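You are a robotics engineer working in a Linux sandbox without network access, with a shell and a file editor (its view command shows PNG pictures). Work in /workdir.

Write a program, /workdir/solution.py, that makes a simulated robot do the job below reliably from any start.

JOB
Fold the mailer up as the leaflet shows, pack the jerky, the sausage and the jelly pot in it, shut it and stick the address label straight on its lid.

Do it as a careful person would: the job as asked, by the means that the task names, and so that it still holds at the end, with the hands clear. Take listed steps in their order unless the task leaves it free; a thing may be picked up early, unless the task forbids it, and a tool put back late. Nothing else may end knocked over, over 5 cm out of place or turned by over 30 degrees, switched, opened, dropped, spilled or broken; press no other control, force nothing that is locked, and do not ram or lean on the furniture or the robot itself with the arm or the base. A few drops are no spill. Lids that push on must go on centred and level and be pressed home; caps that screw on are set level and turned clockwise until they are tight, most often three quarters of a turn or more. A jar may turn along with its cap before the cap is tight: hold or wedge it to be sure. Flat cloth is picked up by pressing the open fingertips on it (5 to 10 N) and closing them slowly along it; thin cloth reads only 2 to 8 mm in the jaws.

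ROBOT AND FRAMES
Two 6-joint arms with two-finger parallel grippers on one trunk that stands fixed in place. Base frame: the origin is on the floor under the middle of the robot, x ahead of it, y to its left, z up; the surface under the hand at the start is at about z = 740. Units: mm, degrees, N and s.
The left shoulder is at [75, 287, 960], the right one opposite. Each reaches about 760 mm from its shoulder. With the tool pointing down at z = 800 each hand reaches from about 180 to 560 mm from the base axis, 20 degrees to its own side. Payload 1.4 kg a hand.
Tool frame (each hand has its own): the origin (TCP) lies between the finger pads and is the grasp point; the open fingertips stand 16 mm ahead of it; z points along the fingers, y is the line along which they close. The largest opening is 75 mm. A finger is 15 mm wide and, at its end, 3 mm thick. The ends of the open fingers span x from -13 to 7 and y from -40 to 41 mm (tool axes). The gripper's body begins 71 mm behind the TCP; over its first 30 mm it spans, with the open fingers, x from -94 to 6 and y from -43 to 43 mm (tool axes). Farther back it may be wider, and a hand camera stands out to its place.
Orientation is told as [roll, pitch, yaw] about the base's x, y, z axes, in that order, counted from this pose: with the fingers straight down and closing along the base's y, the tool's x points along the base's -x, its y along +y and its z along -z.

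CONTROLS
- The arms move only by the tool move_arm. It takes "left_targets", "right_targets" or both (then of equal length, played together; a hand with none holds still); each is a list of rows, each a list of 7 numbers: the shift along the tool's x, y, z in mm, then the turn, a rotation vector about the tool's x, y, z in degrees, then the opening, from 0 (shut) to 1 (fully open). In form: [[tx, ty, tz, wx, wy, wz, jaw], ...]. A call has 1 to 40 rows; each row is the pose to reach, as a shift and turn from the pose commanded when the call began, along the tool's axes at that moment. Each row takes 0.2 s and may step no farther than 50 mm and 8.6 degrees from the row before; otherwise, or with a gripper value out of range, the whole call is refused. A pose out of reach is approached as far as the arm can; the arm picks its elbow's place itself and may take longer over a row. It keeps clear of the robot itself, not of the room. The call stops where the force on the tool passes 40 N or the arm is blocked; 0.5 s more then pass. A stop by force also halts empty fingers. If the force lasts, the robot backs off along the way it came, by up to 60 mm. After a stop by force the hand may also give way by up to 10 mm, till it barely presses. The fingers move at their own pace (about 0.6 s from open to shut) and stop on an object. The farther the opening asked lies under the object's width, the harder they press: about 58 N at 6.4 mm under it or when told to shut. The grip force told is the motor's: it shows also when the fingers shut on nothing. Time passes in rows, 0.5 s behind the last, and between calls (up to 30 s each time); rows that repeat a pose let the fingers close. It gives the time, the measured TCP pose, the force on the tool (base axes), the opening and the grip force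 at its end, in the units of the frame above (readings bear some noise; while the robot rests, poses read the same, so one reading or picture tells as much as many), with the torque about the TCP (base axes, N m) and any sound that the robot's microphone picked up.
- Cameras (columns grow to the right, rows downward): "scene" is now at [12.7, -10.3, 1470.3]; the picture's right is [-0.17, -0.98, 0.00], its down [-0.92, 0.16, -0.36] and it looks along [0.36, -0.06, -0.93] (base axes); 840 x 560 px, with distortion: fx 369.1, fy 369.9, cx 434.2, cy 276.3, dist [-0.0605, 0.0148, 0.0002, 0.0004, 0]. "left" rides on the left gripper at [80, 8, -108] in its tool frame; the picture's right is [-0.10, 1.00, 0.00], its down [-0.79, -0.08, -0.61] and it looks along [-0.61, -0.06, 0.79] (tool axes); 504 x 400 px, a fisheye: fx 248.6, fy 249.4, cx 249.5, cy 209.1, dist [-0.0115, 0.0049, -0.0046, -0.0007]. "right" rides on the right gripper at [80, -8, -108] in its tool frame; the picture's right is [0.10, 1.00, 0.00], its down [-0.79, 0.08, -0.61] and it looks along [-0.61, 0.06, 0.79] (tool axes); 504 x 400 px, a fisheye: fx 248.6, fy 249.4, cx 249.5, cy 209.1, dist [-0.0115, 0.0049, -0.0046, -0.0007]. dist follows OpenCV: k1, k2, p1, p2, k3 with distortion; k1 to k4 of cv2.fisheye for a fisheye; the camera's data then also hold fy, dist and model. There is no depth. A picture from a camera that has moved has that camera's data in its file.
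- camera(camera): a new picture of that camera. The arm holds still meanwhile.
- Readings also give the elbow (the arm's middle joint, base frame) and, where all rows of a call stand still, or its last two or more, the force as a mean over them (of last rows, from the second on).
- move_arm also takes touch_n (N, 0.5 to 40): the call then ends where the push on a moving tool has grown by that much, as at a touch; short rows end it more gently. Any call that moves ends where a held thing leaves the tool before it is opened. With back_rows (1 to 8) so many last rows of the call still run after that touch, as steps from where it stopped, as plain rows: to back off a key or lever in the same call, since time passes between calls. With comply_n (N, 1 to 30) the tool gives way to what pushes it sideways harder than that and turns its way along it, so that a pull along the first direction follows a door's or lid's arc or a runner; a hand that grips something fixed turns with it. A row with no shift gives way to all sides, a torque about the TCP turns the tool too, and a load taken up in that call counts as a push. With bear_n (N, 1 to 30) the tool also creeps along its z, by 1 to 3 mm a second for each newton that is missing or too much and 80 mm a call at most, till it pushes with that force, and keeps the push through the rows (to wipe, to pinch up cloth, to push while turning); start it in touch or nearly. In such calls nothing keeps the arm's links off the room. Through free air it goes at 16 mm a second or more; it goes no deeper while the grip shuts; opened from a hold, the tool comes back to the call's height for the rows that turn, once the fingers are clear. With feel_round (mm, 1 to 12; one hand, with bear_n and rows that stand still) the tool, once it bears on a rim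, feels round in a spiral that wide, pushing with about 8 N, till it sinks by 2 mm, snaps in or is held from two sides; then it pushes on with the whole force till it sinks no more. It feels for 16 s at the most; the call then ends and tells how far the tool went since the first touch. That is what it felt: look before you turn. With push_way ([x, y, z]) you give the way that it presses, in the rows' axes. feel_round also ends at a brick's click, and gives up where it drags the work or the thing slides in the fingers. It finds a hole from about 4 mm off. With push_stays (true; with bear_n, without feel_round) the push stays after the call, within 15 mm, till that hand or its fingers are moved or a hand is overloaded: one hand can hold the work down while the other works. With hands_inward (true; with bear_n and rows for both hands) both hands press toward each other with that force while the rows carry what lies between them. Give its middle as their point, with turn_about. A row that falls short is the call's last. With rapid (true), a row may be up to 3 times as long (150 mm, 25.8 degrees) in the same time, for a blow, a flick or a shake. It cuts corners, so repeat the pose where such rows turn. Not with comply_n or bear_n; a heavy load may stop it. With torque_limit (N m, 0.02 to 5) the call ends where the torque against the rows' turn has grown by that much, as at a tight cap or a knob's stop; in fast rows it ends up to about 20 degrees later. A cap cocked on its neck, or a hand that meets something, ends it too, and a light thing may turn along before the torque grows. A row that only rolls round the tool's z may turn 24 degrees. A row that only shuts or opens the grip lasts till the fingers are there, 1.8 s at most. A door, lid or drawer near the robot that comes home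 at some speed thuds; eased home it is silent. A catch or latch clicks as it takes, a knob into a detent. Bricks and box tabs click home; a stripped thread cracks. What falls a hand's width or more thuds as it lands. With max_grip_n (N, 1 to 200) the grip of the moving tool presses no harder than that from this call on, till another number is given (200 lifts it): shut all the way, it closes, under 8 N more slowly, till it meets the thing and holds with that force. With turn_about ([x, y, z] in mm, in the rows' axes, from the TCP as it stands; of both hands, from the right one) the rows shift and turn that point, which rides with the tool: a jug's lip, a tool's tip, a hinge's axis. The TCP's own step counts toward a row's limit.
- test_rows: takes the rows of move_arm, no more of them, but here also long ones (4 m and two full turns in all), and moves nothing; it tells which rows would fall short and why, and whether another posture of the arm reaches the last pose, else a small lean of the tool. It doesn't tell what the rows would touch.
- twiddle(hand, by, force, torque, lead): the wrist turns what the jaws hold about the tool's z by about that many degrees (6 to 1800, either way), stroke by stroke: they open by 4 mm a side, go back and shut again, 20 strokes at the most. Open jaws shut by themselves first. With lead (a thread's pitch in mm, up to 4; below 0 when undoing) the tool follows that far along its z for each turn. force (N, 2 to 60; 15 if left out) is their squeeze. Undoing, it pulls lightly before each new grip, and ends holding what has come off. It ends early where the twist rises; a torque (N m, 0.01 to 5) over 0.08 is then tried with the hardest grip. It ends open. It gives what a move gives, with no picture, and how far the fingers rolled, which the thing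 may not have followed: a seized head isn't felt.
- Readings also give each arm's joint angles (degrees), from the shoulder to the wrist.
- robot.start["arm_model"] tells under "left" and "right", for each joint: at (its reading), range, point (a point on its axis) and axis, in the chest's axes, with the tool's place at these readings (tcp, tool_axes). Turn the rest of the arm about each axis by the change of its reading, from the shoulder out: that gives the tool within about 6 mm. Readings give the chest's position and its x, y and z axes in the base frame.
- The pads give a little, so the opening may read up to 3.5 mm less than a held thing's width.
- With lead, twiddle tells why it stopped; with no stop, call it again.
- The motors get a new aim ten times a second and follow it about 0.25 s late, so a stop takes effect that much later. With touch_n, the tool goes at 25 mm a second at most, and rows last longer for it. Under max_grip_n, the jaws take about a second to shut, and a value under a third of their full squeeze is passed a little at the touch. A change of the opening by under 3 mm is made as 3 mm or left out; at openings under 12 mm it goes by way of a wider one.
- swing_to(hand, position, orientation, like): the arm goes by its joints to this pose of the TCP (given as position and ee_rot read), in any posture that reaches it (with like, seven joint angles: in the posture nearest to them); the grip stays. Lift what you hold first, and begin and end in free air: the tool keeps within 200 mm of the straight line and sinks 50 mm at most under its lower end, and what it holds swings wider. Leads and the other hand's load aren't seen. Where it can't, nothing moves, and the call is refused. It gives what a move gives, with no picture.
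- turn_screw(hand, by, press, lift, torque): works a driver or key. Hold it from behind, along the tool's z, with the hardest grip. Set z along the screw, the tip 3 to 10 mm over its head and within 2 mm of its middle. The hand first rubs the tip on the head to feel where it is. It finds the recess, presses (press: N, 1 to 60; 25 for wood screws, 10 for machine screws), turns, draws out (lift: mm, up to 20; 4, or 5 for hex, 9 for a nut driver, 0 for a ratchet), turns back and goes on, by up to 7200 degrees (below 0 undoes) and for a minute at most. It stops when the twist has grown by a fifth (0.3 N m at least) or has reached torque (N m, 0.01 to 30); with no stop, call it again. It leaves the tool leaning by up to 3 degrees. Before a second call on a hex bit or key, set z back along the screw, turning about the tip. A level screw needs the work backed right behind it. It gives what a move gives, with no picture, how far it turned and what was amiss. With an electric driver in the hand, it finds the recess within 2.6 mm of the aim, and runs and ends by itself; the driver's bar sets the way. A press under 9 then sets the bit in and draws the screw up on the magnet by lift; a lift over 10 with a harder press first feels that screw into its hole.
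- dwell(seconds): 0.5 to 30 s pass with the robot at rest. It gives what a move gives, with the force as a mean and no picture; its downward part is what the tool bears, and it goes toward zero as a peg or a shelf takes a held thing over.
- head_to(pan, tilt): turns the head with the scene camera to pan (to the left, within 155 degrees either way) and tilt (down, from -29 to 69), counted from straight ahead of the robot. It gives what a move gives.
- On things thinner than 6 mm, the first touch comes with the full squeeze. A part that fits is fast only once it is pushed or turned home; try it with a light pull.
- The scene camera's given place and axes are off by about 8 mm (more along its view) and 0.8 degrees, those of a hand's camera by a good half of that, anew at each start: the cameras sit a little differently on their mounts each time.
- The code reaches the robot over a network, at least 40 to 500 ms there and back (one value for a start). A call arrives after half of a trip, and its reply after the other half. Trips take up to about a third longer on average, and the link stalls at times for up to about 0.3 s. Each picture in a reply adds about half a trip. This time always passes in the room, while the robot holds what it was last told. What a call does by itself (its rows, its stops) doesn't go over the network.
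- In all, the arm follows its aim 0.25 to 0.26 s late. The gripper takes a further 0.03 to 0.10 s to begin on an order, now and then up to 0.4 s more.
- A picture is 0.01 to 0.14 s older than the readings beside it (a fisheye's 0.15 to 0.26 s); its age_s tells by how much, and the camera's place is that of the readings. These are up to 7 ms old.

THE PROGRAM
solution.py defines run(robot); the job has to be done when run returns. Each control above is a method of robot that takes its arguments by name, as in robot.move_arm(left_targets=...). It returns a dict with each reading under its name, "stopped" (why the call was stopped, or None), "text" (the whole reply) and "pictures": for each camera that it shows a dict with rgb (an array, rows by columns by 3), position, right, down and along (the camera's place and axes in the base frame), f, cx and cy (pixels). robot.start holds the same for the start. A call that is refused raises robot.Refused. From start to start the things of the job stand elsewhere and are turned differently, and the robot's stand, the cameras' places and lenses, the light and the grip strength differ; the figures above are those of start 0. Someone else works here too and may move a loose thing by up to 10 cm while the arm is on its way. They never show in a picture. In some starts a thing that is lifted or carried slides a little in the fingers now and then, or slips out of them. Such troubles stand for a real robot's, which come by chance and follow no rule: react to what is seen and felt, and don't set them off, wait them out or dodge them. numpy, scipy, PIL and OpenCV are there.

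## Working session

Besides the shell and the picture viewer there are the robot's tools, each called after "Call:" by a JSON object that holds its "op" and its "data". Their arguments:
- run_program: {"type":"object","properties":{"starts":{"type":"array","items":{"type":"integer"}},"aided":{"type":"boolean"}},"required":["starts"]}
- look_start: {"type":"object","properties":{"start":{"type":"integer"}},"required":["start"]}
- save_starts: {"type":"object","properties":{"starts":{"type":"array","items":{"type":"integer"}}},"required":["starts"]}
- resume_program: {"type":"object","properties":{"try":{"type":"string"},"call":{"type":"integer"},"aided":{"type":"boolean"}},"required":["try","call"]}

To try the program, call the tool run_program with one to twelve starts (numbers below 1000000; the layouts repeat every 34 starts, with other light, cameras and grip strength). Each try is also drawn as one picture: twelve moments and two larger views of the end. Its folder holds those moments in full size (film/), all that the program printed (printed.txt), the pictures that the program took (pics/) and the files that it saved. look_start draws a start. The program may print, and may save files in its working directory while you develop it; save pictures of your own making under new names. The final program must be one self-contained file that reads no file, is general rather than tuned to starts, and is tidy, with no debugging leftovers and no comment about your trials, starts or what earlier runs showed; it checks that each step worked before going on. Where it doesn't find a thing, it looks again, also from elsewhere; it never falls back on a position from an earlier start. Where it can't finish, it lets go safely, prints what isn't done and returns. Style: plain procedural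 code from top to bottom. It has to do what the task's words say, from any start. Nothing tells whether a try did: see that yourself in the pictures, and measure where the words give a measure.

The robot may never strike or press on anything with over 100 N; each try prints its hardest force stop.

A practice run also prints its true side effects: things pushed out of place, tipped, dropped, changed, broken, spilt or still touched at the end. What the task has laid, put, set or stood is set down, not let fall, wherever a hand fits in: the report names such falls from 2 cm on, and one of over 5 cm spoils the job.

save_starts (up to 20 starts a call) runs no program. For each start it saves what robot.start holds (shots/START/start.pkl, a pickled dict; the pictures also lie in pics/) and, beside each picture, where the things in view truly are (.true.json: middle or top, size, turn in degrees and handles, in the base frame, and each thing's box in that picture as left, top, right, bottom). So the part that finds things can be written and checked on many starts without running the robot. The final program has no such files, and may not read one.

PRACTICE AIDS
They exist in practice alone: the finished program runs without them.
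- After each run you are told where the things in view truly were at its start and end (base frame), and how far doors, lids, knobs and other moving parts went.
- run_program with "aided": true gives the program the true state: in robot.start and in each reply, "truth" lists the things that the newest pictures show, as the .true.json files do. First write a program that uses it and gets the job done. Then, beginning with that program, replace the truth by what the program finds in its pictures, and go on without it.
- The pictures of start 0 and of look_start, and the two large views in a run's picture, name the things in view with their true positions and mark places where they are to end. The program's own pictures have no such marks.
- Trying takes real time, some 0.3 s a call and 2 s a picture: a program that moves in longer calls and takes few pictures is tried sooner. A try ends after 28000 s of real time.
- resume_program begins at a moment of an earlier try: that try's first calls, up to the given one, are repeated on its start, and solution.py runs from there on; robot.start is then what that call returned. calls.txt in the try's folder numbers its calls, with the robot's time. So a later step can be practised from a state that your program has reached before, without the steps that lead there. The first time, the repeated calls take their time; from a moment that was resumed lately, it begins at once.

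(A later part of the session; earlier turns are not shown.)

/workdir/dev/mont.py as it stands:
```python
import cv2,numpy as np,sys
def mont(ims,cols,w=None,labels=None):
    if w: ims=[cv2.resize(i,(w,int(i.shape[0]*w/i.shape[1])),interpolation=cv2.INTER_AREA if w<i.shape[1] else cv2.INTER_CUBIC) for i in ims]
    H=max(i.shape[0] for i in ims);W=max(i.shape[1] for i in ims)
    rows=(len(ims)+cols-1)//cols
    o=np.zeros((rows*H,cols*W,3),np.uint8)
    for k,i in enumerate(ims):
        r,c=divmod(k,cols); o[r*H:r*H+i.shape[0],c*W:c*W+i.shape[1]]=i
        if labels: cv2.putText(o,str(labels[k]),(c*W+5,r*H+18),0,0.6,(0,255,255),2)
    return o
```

View /workdir/dev/a.png

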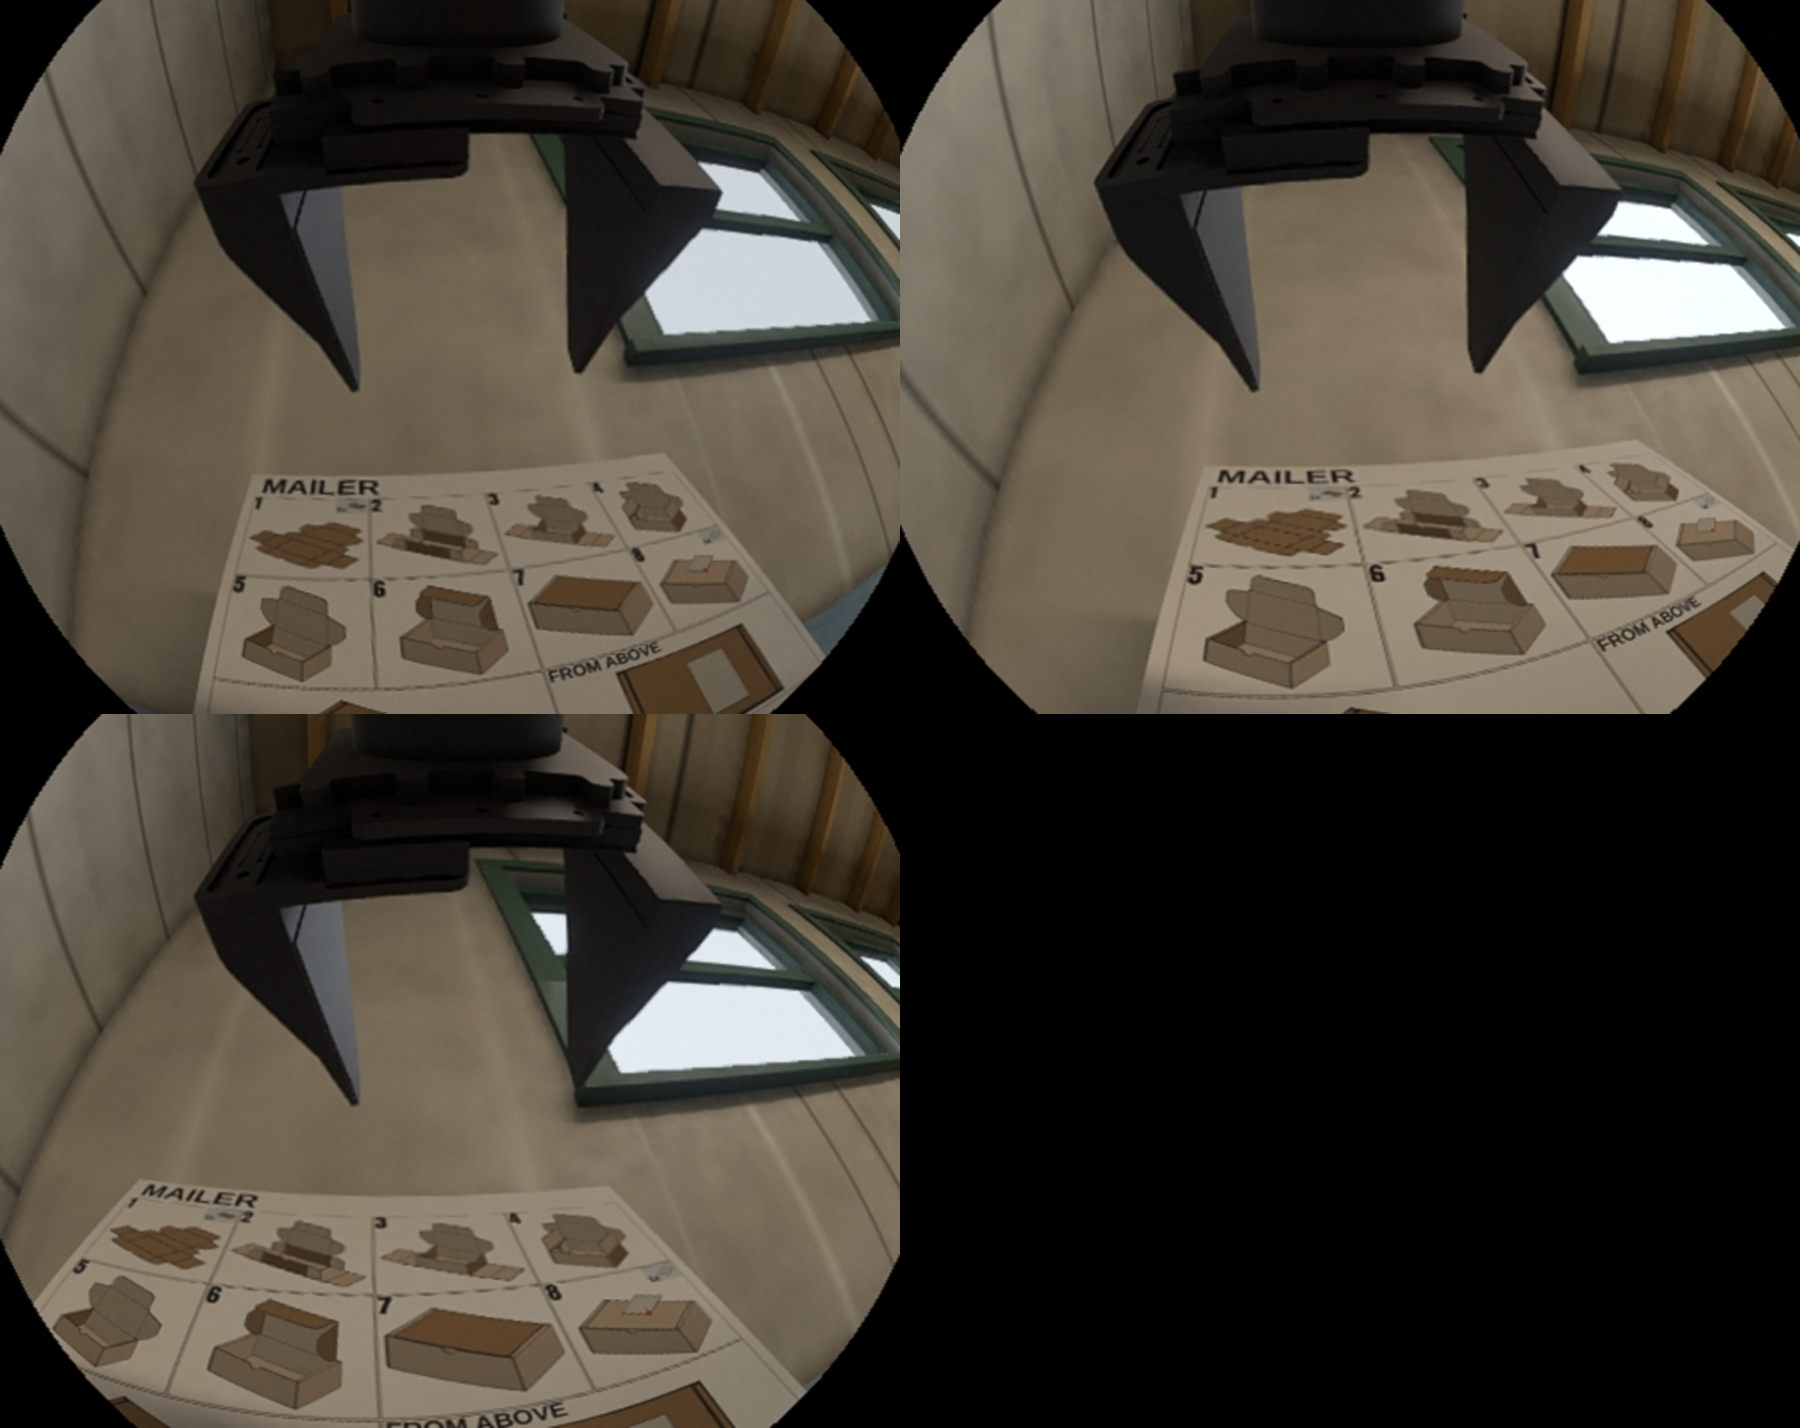

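```bash
cd /workdir; cat > dev/kin.py <<'E'
import numpy as np, pickle
from scipy.spatial.transform import Rotation as Rot
np.set_printoptions(precision=2,suppress=True,linewidth=200)
def zero_model(m):
    # bring the model back to all readings zero (wrist yaw 90)
    P=np.array(m['point'],float);A=np.array(m['axis'],float);at=np.array(m['at'])
    tcp=np.array(m['tcp']);T=np.array(m['tool_axes']).T
    q0=np.array([0,0,0,90,90,90,0.])
    for j in range(7):
        if j==2: continue
        R=Rot.from_rotvec(A[j]/np.linalg.norm(A[j])*np.radians(q0[j]-at[j])).as_matrix()
        for k in range(j+1,7):
            P[k]=P[j]+R@(P[k]-P[j]);A[k]=R@A[k]
        tcp=P[j]+R@(tcp-P[j]);T=R@T
    return P,A,tcp,T
if __name__=='__main__':
  for s in (0,1,7):
    d=pickle.load(open(f'/workdir/shots/{s}/start.pkl','rb'))
    for h in('left','right'):
        P,A,tcp,T=zero_model(d['arm_model'][h]);print(h);print(np.hstack([P,A]));print(tcp,T.ravel())
E
python3 dev/kin.py | head -40
```

```text
left
[[ 60.   300.   -40.9    0.     0.    -1.  ]
 [ 80.   299.98   0.     0.     1.     0.  ]
 [ 80.   299.98   0.     0.     0.     0.  ]
 [ 80.   300.04 263.97   0.     1.     0.  ]
 [325.02 299.97 324.02   0.     1.     0.  ]
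 [364.52 300.02 249.96   1.    -0.    -0.  ]
 [325.01 299.98 214.72   0.     0.     1.  ]]
[280.96 300.02  83.74] [-1.  0. -0.  0.  1. -0.  0. -0. -1.]
right
[[  60.   -300.    -40.9     0.      0.      1.  ]
 [  80.   -299.97    0.     -0.      1.      0.  ]
 [  80.   -299.97    0.      0.      0.      0.  ]
 [  79.97 -299.95  264.01   -0.      1.      0.  ]
 [ 325.03 -299.96  323.98   -0.      1.      0.  ]
 [ 364.53 -300.    250.     -1.     -0.      0.  ]
 [ 325.01 -300.04  214.68   -0.     -0.     -1.  ]]
[ 280.96 -300.01   83.72] [-1. -0. -0. -0.  1. -0.  0. -0. -1.]
left
[[ 60.   300.   -40.9    0.     0.    -1.  ]
 [ 80.05 299.98   0.    -0.     1.     0.  ]
 [ 80.05 299.98   0.     0.     0.     0.  ]
 [ 80.   299.98 264.02  -0.     1.     0.  ]
 [325.02 299.99 323.99  -0.     1.     0.  ]
 [364.48 300.   249.99   1.     0.    -0.  ]
 [324.97 300.01 214.68   0.    -0.     1.  ]]
[281.03 300.08  83.65] [-1.  0. -0.  0.  1.  0.  0.  0. -1.]
right
[[  60.   -300.    -40.9     0.      0.      1.  ]
 [  79.97 -299.97    0.      0.      1.      0.  ]
 [  79.97 -299.97    0.      0.      0.      0.  ]
 [  79.99 -299.99  263.96    0.      1.     -0.  ]
 [ 325.01 -299.98  323.99    0.      1.     -0.  ]
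 [ 364.57 -299.99  250.01   -1.     -0.      0.  ]
 [ 325.01 -300.06  214.69   -0.     -0.     -1.  ]]
[ 280.99 -300.     83.73] [-1.  0. -0.  0.  1. -0.  0.  0. -1.]
left
[[ 60.   300.   -40.9    0.     0.    -1.  ]
 [ 79.98 299.97   0.    -0.     1.     0.  ]
 [ 79.98 299.97   0.     0.     0.     0.  ]
```

```bash
cd /workdir; cat > dev/lib.py <<'E'
import numpy as np, cv2, time, pickle, json
from scipy.spatial.transform import Rotation as Rot, Slerp
np.set_printoptions(precision=1,suppress=True,linewidth=200)
R0=np.diag([-1.,1,-1])
def A(*x): return np.array(x,float)
def unit(v): v=np.asarray(v,float); return v/np.linalg.norm(v)
def rpy2R(r): return Rot.from_euler('xyz',r,degrees=True).as_matrix()@R0
def R2rpy(R): return Rot.from_matrix(R@R0).as_euler('xyz',degrees=True)
def rot(axis,deg): return Rot.from_rotvec(unit(axis)*np.radians(deg)).as_matrix()
X,Y,Z=np.eye(3)
def frame(z,x):
    z=unit(z); x=unit(np.asarray(x,float)-z*np.dot(x,z)); return np.column_stack([x,np.cross(z,x),z])
LIM=A([-148,173],[-88,118],[2,175],[-88,88],[2,178],[-118,118])
def chain(hand,q):
    s=1 if hand=='left' else -1
    R=rot(Z,-s*q[0]); o=A(60,300*s,960); sh=o+R@A(20,0,0)
    R=R@rot(Y,q[1]); el=sh+R@A(0,0,264)
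    R=R@rot(Y,q[2]-90); w=el+R@A(245,0,60)
    R=R@rot(Y,q[3]-90); c=w+R@A(0,0,-74)
    R=R@rot(X,s*(q[4]-90))@rot(Z,s*q[5]); p=c+R@A(-44,0,-166.3)
    return sh,el,w,c,p,R@R0
def fk(hand,q): return chain(hand,q)[4:]
def ik(hand,p,R):
    s=1 if hand=='left' else -1
    c=p-R@A(44,0,166.3); d=c-A(60,300*s,960); az=np.degrees(np.arctan2(d[1],d[0]))
    M=rot(Z,-az)@R@R0
    b=np.degrees(np.arcsin(np.clip(-M[1,2],-1,1))); a=np.degrees(np.arctan2(M[0,2],M[2,2])); g=np.degrees(np.arctan2(M[1,0],M[1,1]))
    w=A(np.hypot(d[0],d[1])-20,0,d[2])+rot(Y,a)@A(0,0,74)
    L=np.linalg.norm(w); l2=np.hypot(245,60)
    cs=(L*L-264**2-l2*l2)/(2*264*l2)
    if abs(cs)>1: return None
    bend=np.arccos(cs); q2=np.degrees(np.arctan2(w[0],w[2])-np.arctan2(l2*np.sin(bend),264+l2*np.cos(bend)))
    q3=np.degrees(bend)+np.degrees(np.arctan2(60,245))
    return A(-s*az,q2,q3,(a-q2-q3+180+180)%360-180,90+s*b,s*g)
def margin(hand,p,R):
    q=ik(hand,p,R)
    if q is None: return -99
    m=np.minimum(q-LIM[:,0],LIM[:,1]-q); return min(m.min(),q[2]-14)
S={}
def init(robot):
    S['robot']=robot; take(robot.start)
    for h in('left','right'):
        S[h]=list(meas(h))+[min(1,S['r'][h+'_finger_gap']/75)]
def take(r):
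    if 'left_position' in r: S['r']=r
    if r.get('truth'):
        S.setdefault('truth',{}).update({t['name']:t for t in r['truth']})
    return r
def meas(h): return A(*S['r'][h+'_position']),rpy2R(S['r'][h+'_ee_rot'])
def joints(h): return np.delete(S['r'][h+'_joint angles'],2)
def force(h): return A(*S['r'][h+'_wrist_force'])
def rep(tag='',hs=('left','right')):
    r=S['r']; print(f"[{r['time']:.1f}] {tag}",*[f"{h[0]}: p{meas(h)[0]} e{meas(h)[0]-S[h][0]} F{force(h)} g{r[h+'_finger_gap']}/{r[h+'_gripper_force']}" for h in hs], r['stopped'] or '', r.get('sound',''))
def swing(h,p,R):
    q=ik(h,A(*p),R)
    r=take(S['robot'].swing_to(hand=h,position=[float(x) for x in p],orientation=[float(x) for x in R2rpy(R)],**({} if q is None else {'like':[float(x) for x in np.insert(q,2,0)]})))
    S[h][0],S[h][1]=A(*p),R
    if r['stopped']: print('swing stopped',r['stopped']); S[h][0],S[h][1]=meas(h)
    return r
def move(left=None,right=None,step=30,turn=8,**kw):
    """each: list of (p,R,jaw) with None = keep"""
    W={h:w for h,w in(('left',left),('right',right)) if w is not None}
    for h in W:
        if isinstance(W[h],tuple): W[h]=[W[h]]
    n=max(len(w) for w in W.values()); rows={h:[] for h in W}; cur={h:list(S[h]) for h in W}
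    for i in range(n):
        nxt={}
        for h in W:
            w=W[h][i] if i<len(W[h]) else ()
            w=list(w)+[None]*(3-len(w)); nxt[h]=[c if x is None else x for c,x in zip(cur[h],w)]; nxt[h][0]=A(*nxt[h][0])
        rv={h:Rot.from_matrix(cur[h][1].T@nxt[h][1]).as_rotvec() for h in W}
        k=max(max(1,int(np.ceil(np.linalg.norm(nxt[h][0]-cur[h][0])/step-1e-6)),int(np.ceil(np.degrees(np.linalg.norm(rv[h]))/turn-1e-6))) for h in W)
        for h in W:
            for j in range(1,k+1):
                f=j/k; rows[h].append((cur[h][0]*(1-f)+nxt[h][0]*f,cur[h][1]@Rot.from_rotvec(rv[h]*f).as_matrix(),cur[h][2]*(1-f)+nxt[h][2]*f))
        cur=nxt
    N=len(next(iter(rows.values())))
    for a in range(0,N,40):
        args={}
        for h in W:
            p0,Rc,_=S[h]
            args[h+'_targets']=[[*map(float,Rc.T@(p-p0)),*map(float,Rot.from_matrix(Rc.T@R).as_rotvec(degrees=True)),float(np.clip(j,0,1))] for p,R,j in rows[h][a:a+40]]
        r=take(S['robot'].move_arm(**args,**kw))
        for h in W: S[h]=list(rows[h][a:a+40][-1])
        extra=[k for k in r if not any(k.endswith(e) for e in('_position','_ee_rot','_wrist_force','_moment','_finger_gap','_gripper_force','joint angles','_elbow',"z of")) and k not in('stopped','text','time','truth','pictures','chest position','chest axes','head pan, tilt')]
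        for k in extra: print('   *',k,r[k])
        if r['stopped']:
            print('   stopped:',r['stopped'])
            for h in W: S[h][0],S[h][1]=meas(h)
            break
    return r
def cam(c):
    r=take(S['robot'].camera(camera=c)); return r['pictures'][c]
def camR(c): return np.array([c['right'],c['down'],c['along']],float)
def Kof(c): return np.array([[c['f'],0,c['cx']],[0,c['fy'],c['cy']],[0,0,1.]])
def project(c,P):
    P=np.asarray(P,float); Q=(P.reshape(-1,3)-c['position'])@camR(c).T; d=c['dist']
    if c['model']=='fisheye':
        r=np.hypot(Q[:,0],Q[:,1])+1e-9; t=np.arctan2(r,Q[:,2]); t2=t*t
        k=t*(1+t2*(d[0]+t2*(d[1]+t2*(d[2]+t2*d[3]))))/r; x,y=Q[:,0]*k,Q[:,1]*k
    else:
        a,b=Q[:,0]/Q[:,2],Q[:,1]/Q[:,2]; r2=a*a+b*b; k=1+r2*(d[0]+r2*(d[1]+r2*d[4]))
        x=a*k+2*d[2]*a*b+d[3]*(r2+2*a*a); y=b*k+d[2]*(r2+2*b*b)+2*d[3]*a*b
    return np.stack([c['f']*x+c['cx'],c['fy']*y+c['cy']],-1).reshape(P.shape[:-1]+(2,))
def rays(c,uv):
    uv=np.asarray(uv,float).reshape(-1,1,2)
    if c['model']=='fisheye':
        x=(uv[:,0]-[c['cx'],c['cy']])/[c['f'],c['fy']]; td=np.hypot(*x.T)+1e-9; t=td.copy(); d=c['dist']
        for _ in range(8): t2=t*t; t=td/(1+t2*(d[0]+t2*(d[1]+t2*(d[2]+t2*d[3]))))
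        v=np.column_stack([x*(np.sin(t)/td)[:,None],np.cos(t)])
    else:
        n=cv2.undistortPoints(uv,Kof(c),np.array(c['dist'],float))[:,0]; v=np.column_stack([n,np.ones(len(n))]); v/=np.linalg.norm(v,axis=1)[:,None]
    return v@camR(c)
def onplane(c,uv,z):
    v=rays(c,uv); return np.array(c['position'])+v*((z-c['position'][2])/v[:,2])[:,None]
def load(path):
    c=json.load(open(path.replace('.png','.json'))); c={k:(np.array(v) if isinstance(v,list) else v) for k,v in c.items()}
    c['rgb']=cv2.imread(path)[:,:,::-1].copy(); return c
def warp(c,o,ex,ey,w,h,s=1):
    u,v=np.meshgrid(np.arange(int(w*s))/s,np.arange(int(h*s))/s)
    uv=project(c,A(*o)+u[...,None]*A(*ex)+v[...,None]*A(*ey)).astype(np.float32)
    return cv2.remap(c['rgb'],uv[...,0],uv[...,1],cv2.INTER_CUBIC)
def lookpose(hand,eye,target,xdir):
    """tool pose that puts the hand camera at eye, looking at target"""
    s=1 if hand=='left' else -1
    C=frame(A(-.61,-.06*s,.79),A(-.1*s,1,0)); al=unit(A(*target)-A(*eye)); dn=unit(A(*xdir)-al*np.dot(xdir,al))
    R=frame(al,np.cross(dn,al))@C.T
    return A(*eye)-R@A(80,8*s,-108),R
E
python3 - <<'E'
import sys;sys.path.insert(0,'/workdir/dev')
from lib import *
for s in (0,1):
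  d=pickle.load(open(f'/workdir/shots/{s}/start.pkl','rb'))
  for h in('left','right'):
    q=np.delete(d[h+'_joint angles'],2);p,R=fk(h,q);print(p,d[h+'_position'],R2rpy(R),d[h+'_ee_rot'],ik(h,p,R),q)
print(fk('left',[25.2,47.1,112.6,-80.9,114.2,-4.4]))
for h in('left','right'):
  p,R=fk(h,[25.2,47.1,112.6,-80.9,114.2,-4.4]);print(ik(h,p,R))
E
cat > solution.py <<'E'
import sys; sys.path.insert(0,'/workdir/dev')
from lib import *
def run(robot):
    init(robot)
    swing('right',[300,-420,1000],R0)
    swing('left',[300,420,1000],R0)
    cam('scene')
    for y,z in [(260,930),(160,930),(60,930),(240,840),(100,840)]:
        p,R=lookpose('left',[620,y,z+70],[790,y,z-30],[0,0,1]); print(p,margin('left',p,R))
        try: swing('left',p,R); cam('left')
        except robot.Refused as e: print(e)
    swing('left',[300,300,1000],R0)
    for h,e in [('left',[250,180,900]),('left',[420,200,900]),('left',[330,100,1000]),('right',[300,-100,900]),('right',[420,-100,900]),('right',[280,-330,950]),('right',[200,-300,860])]:
        if h=='right' and S['left'][0][1]<300: swing('left',[300,420,1000],R0)
        p,R=lookpose(h,e,A(*e)+[20,0,-200] if e[2]!=860 else [400,-330,830],[1,0,0]); print(p,margin(h,p,R))
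        try: swing(h,p,R); cam(h); rep()
        except robot.Refused as e: print(e)
E
```

```text
[ 256.7   95.2 1022.5] [256.9, 95.1, 1022.4] [ 0.  -0.3 -0.1] [0.0, -0.3, -0.1] [40.5 10.2 83.7 85.9 90.2 40.4] [40.5 10.2 83.7 85.9 90.2 40.4]
[ 302.2 -299.9 1024. ] [302.4, -299.8, 1024.0] [-0.2  0.5  0.4] [-0.2, 0.5, 0.4] [ 0.2  4.2 90.3 86.  90.2 -0.2] [ 0.2  4.2 90.3 86.  90.2 -0.2]
[261.1 466.  982.2] [261.3, 466.0, 982.3] [ 0.8  0.1 -0.1] [0.8, 0.0, -0.1] [-33.7   4.8  99.1  75.7  90.7 -33.8] [-33.7   4.8  99.1  75.7  90.7 -33.8]
[319.8 -98.2 954.4] [320.2, -98.1, 954.7] [-0.1 -0.3  0.2] [0.0, -0.3, 0.1] [33.7 20.4 86.2 73.2 90.2 33.5] [33.7 20.4 86.2 73.2 90.2 33.5]
(array([618. , 116.1, 931.3]), array([[ 0.2,  0. ,  1. ],
       [-0. ,  1. , -0. ],
       [-1. , -0. ,  0.2]]))
[ 25.2  47.1 112.6 -80.9 114.2  -4.4]
[ 25.2  47.1 112.6 -80.9 114.2  -4.4]
```

```bash
cd /workdir; cat solution.py; ls runs dev
```

```text
import sys; sys.path.insert(0,'/workdir/dev')
from lib import *
def run(robot):
    init(robot)
    swing('right',[300,-420,1000],R0)
    swing('left',[300,420,1000],R0)
    cam('scene')
    for y,z in [(260,930),(160,930),(60,930),(240,840),(100,840)]:
        p,R=lookpose('left',[620,y,z+70],[790,y,z-30],[0,0,1]); print(p,margin('left',p,R))
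        try: swing('left',p,R); cam('left')
        except robot.Refused as e: print(e)
    swing('left',[300,300,1000],R0)
    for h,e in [('left',[250,180,900]),('left',[420,200,900]),('left',[330,100,1000]),('right',[300,-100,900]),('right',[420,-100,900]),('right',[280,-330,950]),('right',[200,-300,860])]:
        if h=='right' and S['left'][0][1]<300: swing('left',[300,420,1000],R0)
        p,R=lookpose(h,e,A(*e)+[20,0,-200] if e[2]!=860 else [400,-330,830],[1,0,0]); print(p,margin(h,p,R))
        try: swing(h,p,R); cam(h); rep()
        except robot.Refused as e: print(e)
dev:
a.png
kin.py
lib.py
m0.png
m12.png
m24.png
mont.py

runs:
002_start1
004_start4
```

Call:
{"op": "run_program", "data": {"starts": [4], "aided": true}}

```text
start 4: the program ran to its end; ended at 12 s after 21 calls; force stops 0; side effects: none; picture: runs/005_start4/film.png
truly, at the start (base frame, mm): mailer middle [367.0, 103.0, 741.0], turned -165.0 degrees; jerky middle [301.0, 339.0, 750.0], turned 35.0 degrees; mailer inside top [368.0, 99.0, 743.0], turned -165.0 degrees; sausage middle [457.0, 437.0, 758.0], turned 39.0 degrees; jelly pot middle [333.0, 439.0, 759.0], turned 72.0 degrees; address label middle [386.0, -324.0, 815.0], turned -109.0 degrees; label feeder middle [425.0, -337.0, 777.0], turned -109.0 degrees; mailer front wall middle [343.0, 195.0, 741.0], turned to 0.0 degrees (shut 90.0, open 0.0); mailer left front ear middle [465.0, 226.0, 741.0], turned to -0.0 degrees (shut 90.0, open 0.0); mailer right front ear middle [223.0, 163.0, 741.0], turned to -0.0 degrees (shut 90.0, open 0.0); mailer tuck flap middle [438.0, -169.0, 741.0], turned to -0.0 degrees (shut 90.0, open 0.0); mailer right lid wing middle [304.0, -111.0, 741.0], turned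 to 0.0 degrees (shut 90.0, open 0.0); mailer left outer wall middle [499.0, 137.0, 741.0], turned to 0.0 degrees (shut 90.0, open 0.0); mailer right outer wall middle [236.0, 69.0, 741.0], turned to -0.0 degrees (shut 90.0, open 0.0); mailer left wall top middle [535.0, 146.0, 741.0], turned to 0.0 degrees (shut 90.0, open 0.0); mailer right wall top middle [200.0, 59.0, 741.0], turned to -0.0 degrees (shut 90.0, open 0.0)
truly, at the end (base frame, mm): mailer middle [366.0, 104.0, 742.0], turned -166.0 degrees; jerky middle [301.0, 339.0, 750.0], turned 35.0 degrees; mailer inside top [367.0, 100.0, 743.0], turned -166.0 degrees; sausage middle [457.0, 437.0, 758.0], turned 39.0 degrees; jelly pot middle [333.0, 439.0, 759.0], turned 72.0 degrees; address label middle [371.0, -436.0, 815.0], turned -71.0 degrees; label feeder middle [410.0, -423.0, 777.0], turned -71.0 degrees; mailer tuck flap middle [435.0, -169.0, 742.0], turned to 0.0 degrees (shut 90.0, open 0.0); mailer right lid wing middle [301.0, -109.0, 742.0], turned to 0.0 degrees (shut 90.0, open 0.0); mailer lid middle [412.0, -81.0, 742.0], turned to 0.0 degrees (shut 90.0, open 0.0); mailer right back ear middle [268.0, -18.0, 742.0], turned to 0.0 degrees (shut 90.0, open 0.0); mailer front wall middle [343.0, 197.0, 742.0], turned to 0.0 degrees (shut 90.0, open 0.0); mailer left lid wing middle [524.0, -53.0, 742.0], turned to 0.0 degrees (shut 90.0, open 0.0); mailer back wall middle [390.0, 11.0, 742.0], turned to -0.0 degrees (shut 90.0, open 0.0); mailer left front ear middle [464.0, 226.0, 742.0], turned to 0.0 degrees (shut 90.0, open 0.0); mailer right front ear middle [222.0, 165.0, 742.0], turned to 0.0 degrees (shut 90.0, open 0.0)
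truly, parts that move: mailer front wall turns from 90 (shut) to 0 (open) degrees: 0 at the start, 0 to 0 on the way, 0 at the end; mailer left front ear turns from 90 (shut) to 0 (open) degrees: -0 at the start, -0 to -0 on the way, 0 at the end; mailer right front ear turns from 90 (shut) to 0 (open) degrees: -0 at the start, -0 to -0 on the way, 0 at the end; mailer tuck flap turns from 90 (shut) to 0 (open) degrees: -0 at the start, -0 to -0 on the way, 0 at the end; mailer right lid wing turns from 90 (shut) to 0 (open) degrees: 0 at the start, 0 to 0 on the way, 0 at the end; mailer left outer wall turns from 90 (shut) to 0 (open) degrees: 0 at the start, 0 to 0 on the way, 0 at the end; mailer right outer wall turns from 90 (shut) to 0 (open) degrees: -0 at the start, -0 to -0 on the way, -0 at the end; mailer left wall top turns from 90 (shut) to 0 (open) degrees: 0 at the start, 0 to 0 on the way, 0 at the end
[734.7 259.9 929.4] -99
it found no way there; nothing moved
[734.7 159.9 929.4] -99
it found no way there; nothing moved
[734.7  59.9 929.4] -99
it found no way there; nothing moved
[734.7 239.9 839.4] -99
it found no way there; nothing moved
[734.7  99.9 839.4] -99
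it found no way there; nothing moved
[260.7 179.9 765.8] 29.713128163310472
[5.1]  l: p[261.3 179.7 764.9] e[ 0.6 -0.2 -0.9] F[ 4.2  0.4 -3.3] g74.9/0.0 r: p[ 299.6 -420.5  999.5] e[-0.4 -0.5 -0.5] F[-1.   0.2 -0.6] g74.9/0.0  
[430.7 199.9 765.8] -99
it found no way there; nothing moved
[340.7  99.9 865.8] -4.840454983750135
it found no way there; nothing moved
[310.7 -99.9 765.8] 16.55355244386837
[8.3]  l: p[ 300.2  420.2 1000.2] e[0.2 0.2 0.2] F[-2.8 -0.4 -0.9] g74.9/0.0 r: p[310.  -98.9 766.2] e[-0.7  1.   0.4] F[-7.  -2.4  2.5] g74.9/0.0  
[430.7 -99.9 765.8] -99
it found no way there; nothing moved
[ 290.7 -329.9  815.8] 18.327107863139474
[9.8]  l: p[ 300.4  419.9 1000.2] e[ 0.4 -0.1  0.2] F[-1.3 -0.7 -1.1] g74.9/0.1 r: p[ 276.1 -298.5  815.6] e[-14.6  31.4  -0.2] F[-5.1  9.9 -2.3] g74.2/0.0  
[ 331.1 -321.5  838.3] 17.458825025888814
[11.5]  l: p[ 300.2  420.3 1000.2] e[0.2 0.3 0.2] F[-2.5 -0.4 -1.7] g74.9/0.0 r: p[ 333.  -320.2  837.3] e[ 1.9  1.3 -1. ] F[ 2.9  1.  -1.7] g74.9/0.0
```

```bash
cd /workdir; ls runs/005_start4/pics; python3 -c "
import sys,glob;sys.path.insert(0,'dev')
from mont import *
fs=[f for f in sorted(glob.glob('runs/005_start4/pics/*.png')) if '000' not in f[-14:] and 'scene' not in f]
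cv2.imwrite('dev/a.png',mont([cv2.imread(f)[::-1,::-1].copy() for f in fs],2,800))
"
```

```text
000_left.json
000_left.png
000_right.json
000_right.png
000_scene.json
000_scene.png
003_scene.json
003_scene.png
011_left.json
011_left.png
017_right.json
017_right.png
020_right.json
020_right.png
022_right.json
022_right.png
```

View /workdir/dev/a.png

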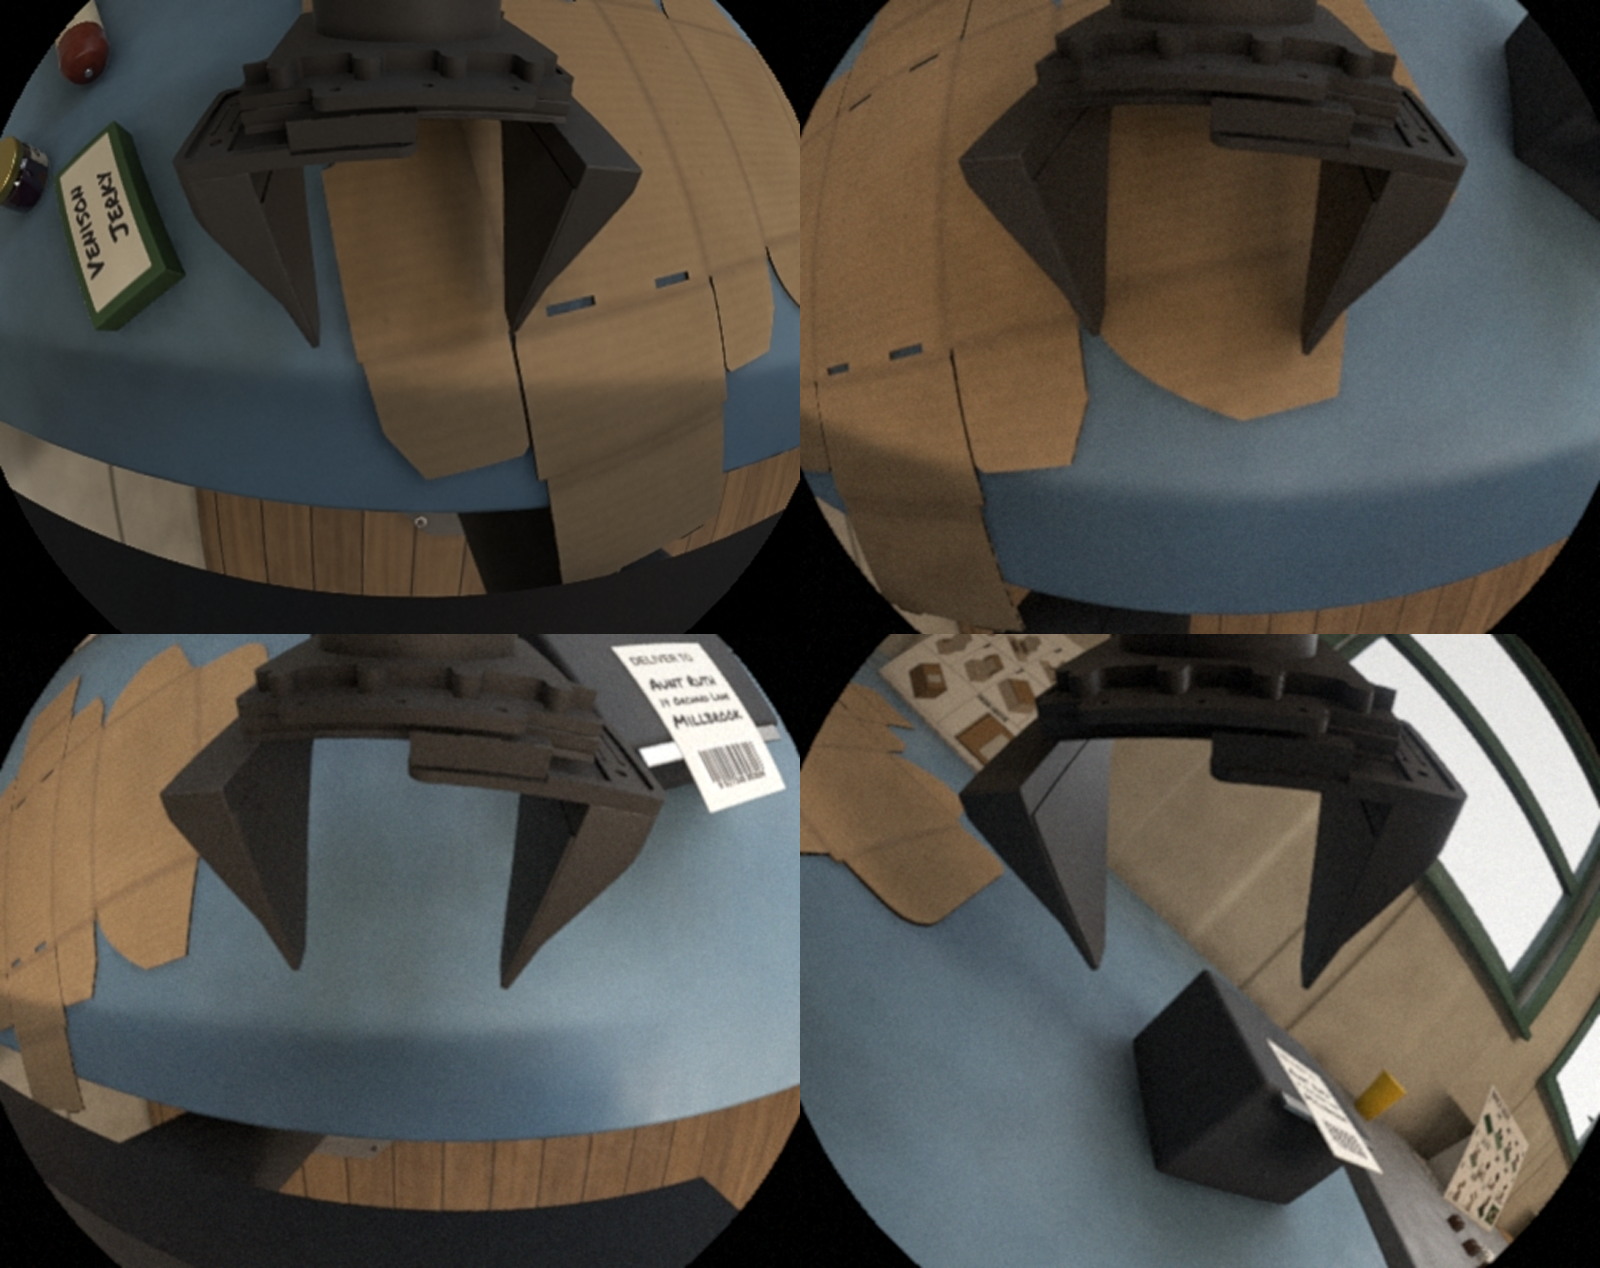

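```bash
cd /workdir; cat > dev/geo.py <<'E'
import sys,glob;sys.path.insert(0,'/workdir/dev')
from lib import *
from collections import defaultdict
D=defaultdict(list)
for i in range(34):
    T={}
    for f in glob.glob(f'/workdir/shots/{i}/pics/*.true.json'):
        for t in json.load(open(f))['things']: T[t['name']]=t
    m=T['mailer'];R=rot(Z,m['yaw']);o=A(*m['centre'][:2],740)
    for n,t in T.items():
        if 'pivot' in t:
            D[n].append(np.r_[R.T@(t['centre']-o),R.T@(t['pivot']-o),R.T@t['axis'],R.T@(t['handles'][0]-o) if 'handles' in t else [0,0,0]])
        if n=='mailer inside': D[n].append(R.T@(t['top']-o))
    if 'leaflet' in T: print(i,T['leaflet']['centre'],T['leaflet']['size'],T['leaflet']['yaw'],end='; ')
print()
for n in sorted(D): print(f'{n:26s}',len(D[n]),np.mean(D[n],0))
E
python3 dev/geo.py
cat > dev/rect.py <<'E'
import sys,glob;sys.path.insert(0,'/workdir/dev')
from lib import *
from mont import mont
ims=[]
for i in (17,31,9,23):
    c=load(f'/workdir/shots/{i}/pics/000_scene.png')
    m=[t for t in json.load(open(f'/workdir/shots/{i}/pics/000_scene.true.json'))['things'] if t['name']=='mailer'][0]
    R=rot(Z,m['yaw']);o=A(*m['centre'][:2],743)
    im=warp(c,o+R@A(-280,350,0),R[:,0],-R[:,1],560,520,1.6)[:,:,::-1].copy()
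    ims.append(im)
cv2.imwrite('/workdir/dev/a.png',mont(ims,2))
E
python3 dev/rect.py
```

```text
mailer back wall           25 [ 0.  96.1  1.   0.1 61.5  1.   1.  -0.   0.   0.   0.   0. ]
mailer front wall          26 [ -0.1 -95.6   1.   -0.2 -61.5   1.   -1.    0.    0.    0.    0.    0. ]
mailer inside              34 [-0.  4.  3.]
mailer left back ear       11 [-125.    94.7    1.   -97.6   96.6    1.     0.     1.     0.  -147.    90.8    1. ]
mailer left front ear      26 [-125.3  -94.5    1.   -97.5  -96.7    1.     0.     1.     0.  -147.   -90.4    1. ]
mailer left inner wall     18 [-210.8    0.3    1.  -176.6    0.2    1.     0.     1.     0.  -236.9    0.3    1. ]
mailer left lid wing       11 [-114.8  191.3    1.   -89.   189.1    1.     0.     1.     0.  -140.9  203.6    1. ]
mailer left outer wall     24 [-135.7   -0.     1.  -100.9   -0.     1.     0.     1.     0.     0.     0.     0. ]
mailer left wall top       20 [-173.4    0.4    1.  -169.8    0.3    1.     0.     1.     0.     0.     0.     0. ]
mailer lid                 13 [  0.5 190.6   1.    0.4 130.7   1.    1.   -0.    0.    0.    0.    0. ]
mailer right back ear      25 [125.1  94.5   1.   97.6  96.7   1.   -0.   -1.    0.  147.1  90.6   1. ]
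mailer right front ear     26 [125.1 -94.9   1.   97.3 -96.8   1.   -0.   -1.    0.  146.8 -90.9   1. ]
mailer right inner wall    23 [210.7  -0.4   1.  176.6  -0.4   1.   -0.   -1.    0.  237.   -0.4   1. ]
mailer right lid wing      15 [116.  190.5   1.   90.2 188.5   1.   -0.   -1.    0.  142.3 202.9   1. ]
mailer right outer wall    28 [135.5  -0.2   1.  100.9  -0.1   1.   -0.   -1.    0.    0.    0.    0. ]
mailer right wall top      27 [173.4  -0.3   1.  169.7  -0.2   1.   -0.   -1.    0.    0.    0.    0. ]
mailer tuck flap           8 [  1.1 281.3   1.    1.2 250.1   1.    1.   -0.    0.    1.  304.4   1. ]
```

View /workdir/dev/a.png

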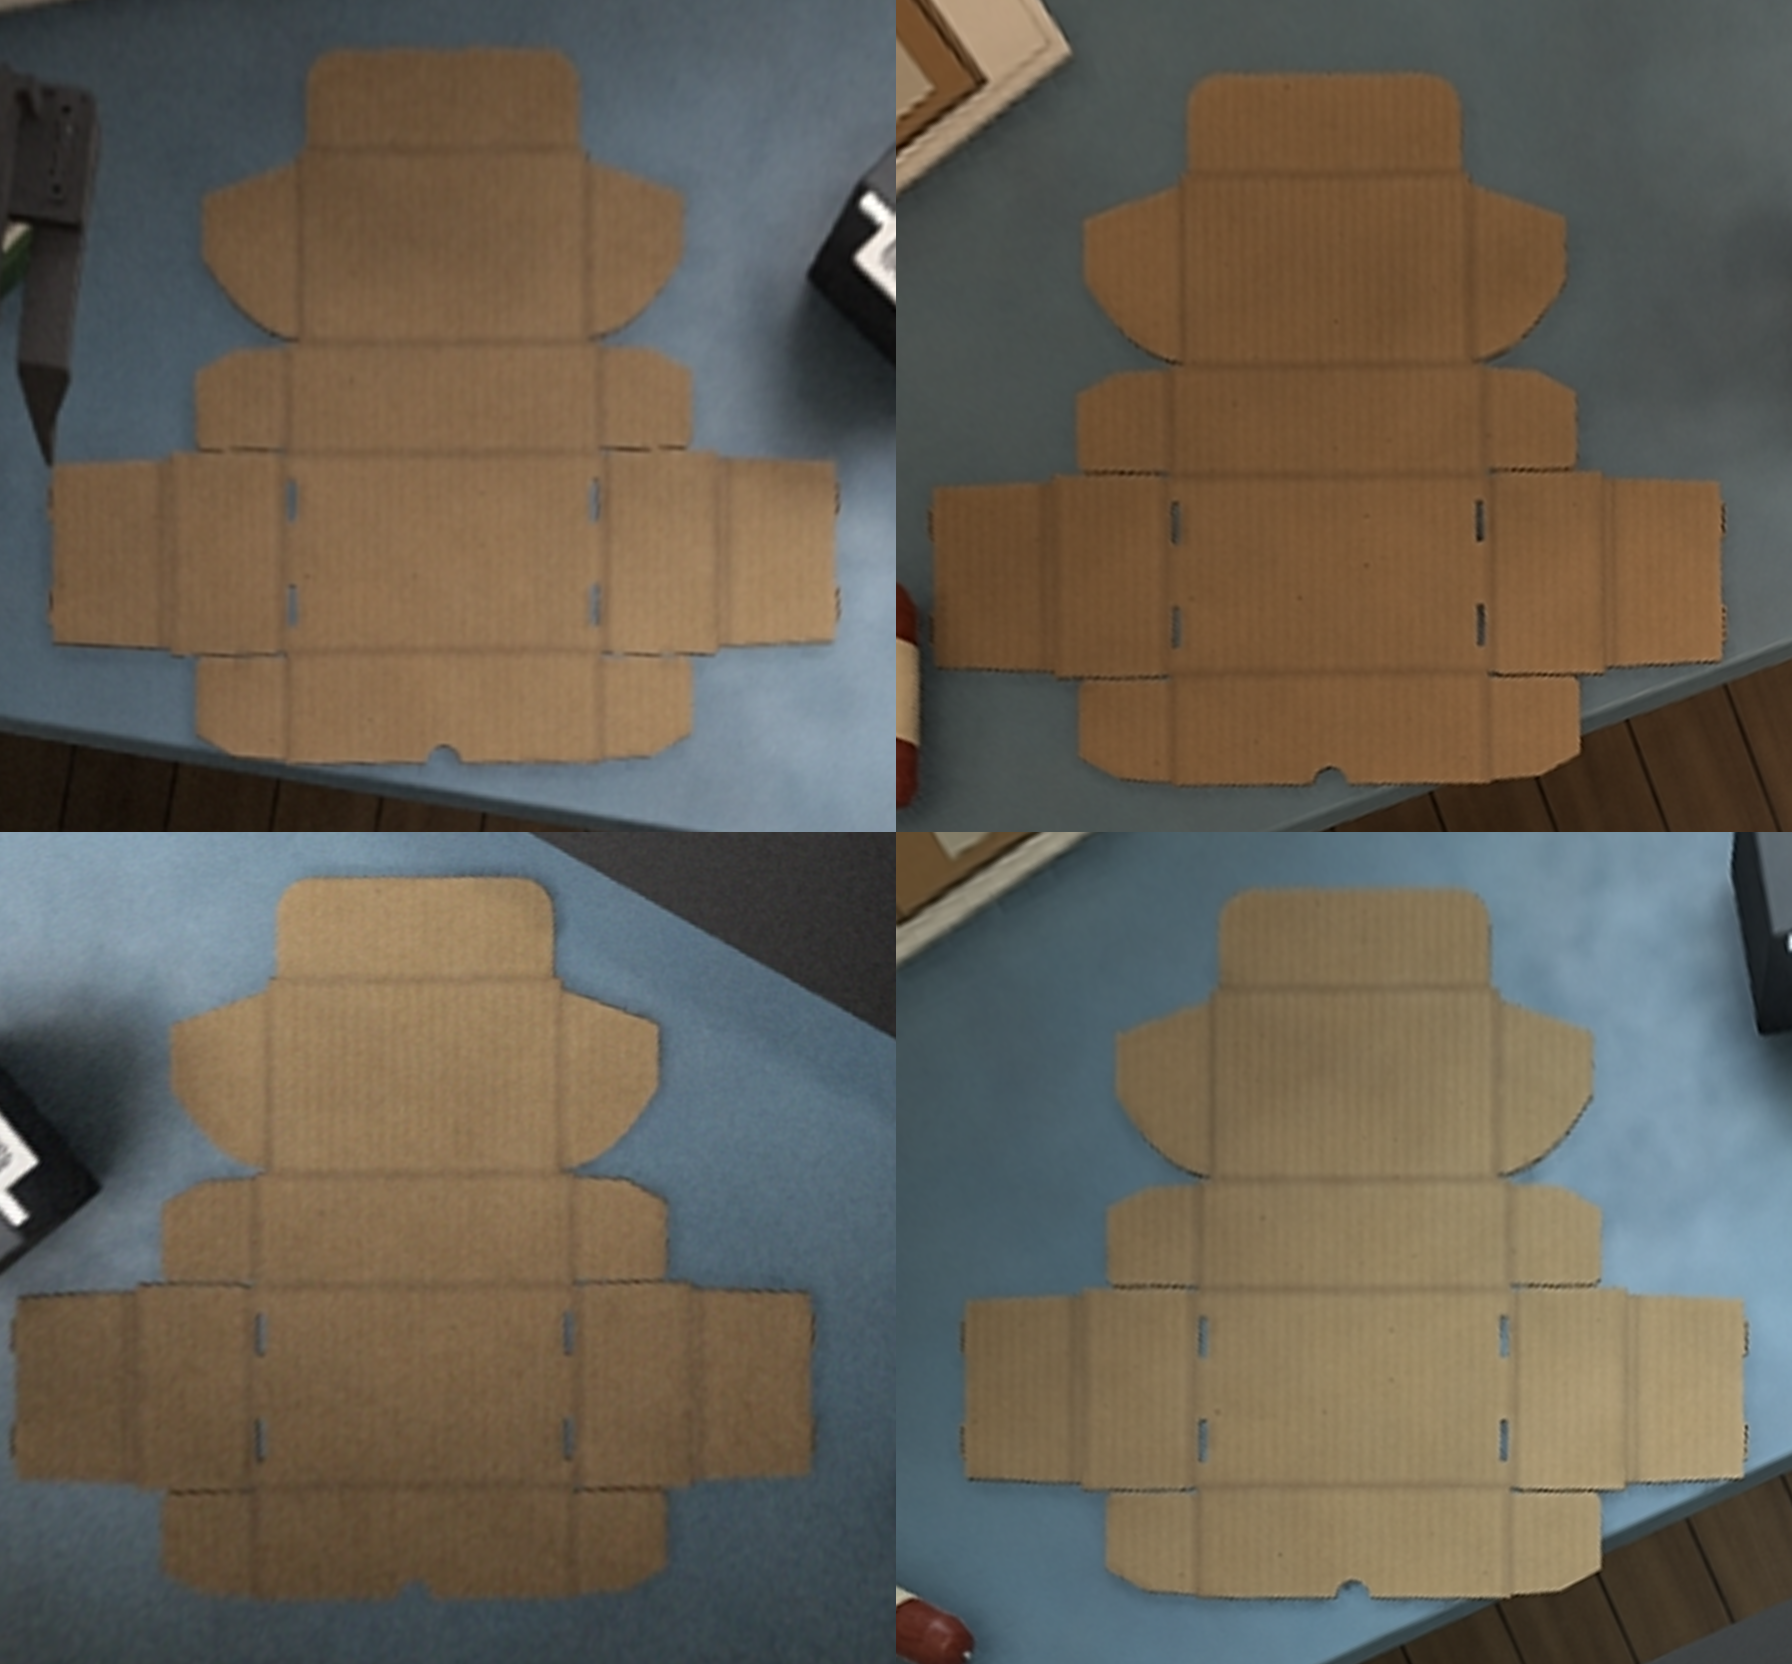

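```bash
cd /workdir
python3 - <<'E'
import sys;sys.path.insert(0,'/workdir/dev')
from lib import *
eye=A(12,0,1470);p=A(250,30,1270);v=unit(p-eye)
for x in (v,-v,np.cross(Y,v),-np.cross(Y,v)):
    R=frame(Y,x);print(margin('right',p,R),ik('right',p,R))
for e in([540,260,1000],[540,160,1000],[520,240,920],[500,100,920]):
  for pit in (-60,-45):
    R=rpy2R([0,pit,0]);p=A(*e)-R@A(80,8,-108);print(p,margin('left',p,R))
E
cat > solution.py <<'E'
import sys; sys.path.insert(0,'/workdir/dev')
from lib import *
def run(robot):
    init(robot)
    swing('right',[300,-420,1050],R0)
    swing('left',[300,420,1000],R0)
    for e in([540,260,1000],[540,160,1000],[540,200,920]):
        R=rpy2R([0,-60,0]);p=A(*e)-R@A(80,8,-108)
        try: swing('left',p,R); cam('left')
        except robot.Refused as e: print(e)
    swing('left',[300,420,1000],R0)
    take(robot.head_to(pan=0,tilt=40))
    eye=A(12,0,1470);p=A(250,30,1270);v=unit(p-eye)
    for x in (v,-v,np.cross(Y,v),-np.cross(Y,v)):
        try:
            swing('right',p,frame(Y,x)); 
            for j in (1,0):
                move(right=[(None,None,j)]*2); c=cam('scene'); pm,R=meas('right')
                pickle.dump((c,pm,R),open(f'g{S["r"]["time"]:05.1f}.pkl','wb'))
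        except robot.Refused as e: print(e)
    cam('right')
E
```

```text
44.32206253742384 [ 46.3 -22.6 104.3   8.3  46.3 -50. ]
-12.041549080514642 [ 36.2 -14.8 112.6  -7.7  36.2 130. ]
34.864804855757704 [ 36.9 -12.7  96.5   6.2  36.9  40. ]
-21.958450919485387 [  45.4  -25.4  120.5   -5.1   45.4 -140. ]
[ 673.5  252.  1015.3] 52.67975752552357
[672.9 252.  980.2] 21.170492716663404
[ 673.5  152.  1015.3] 42.61013986022715
[672.9 152.  980.2] -99
[653.5 232.  935.3] 72.9043886260187
[652.9 232.  900.2] 53.200255470880094
[633.5  92.  935.3] 64.33174690472595
[632.9  92.  900.2] 42.45131109075234
```

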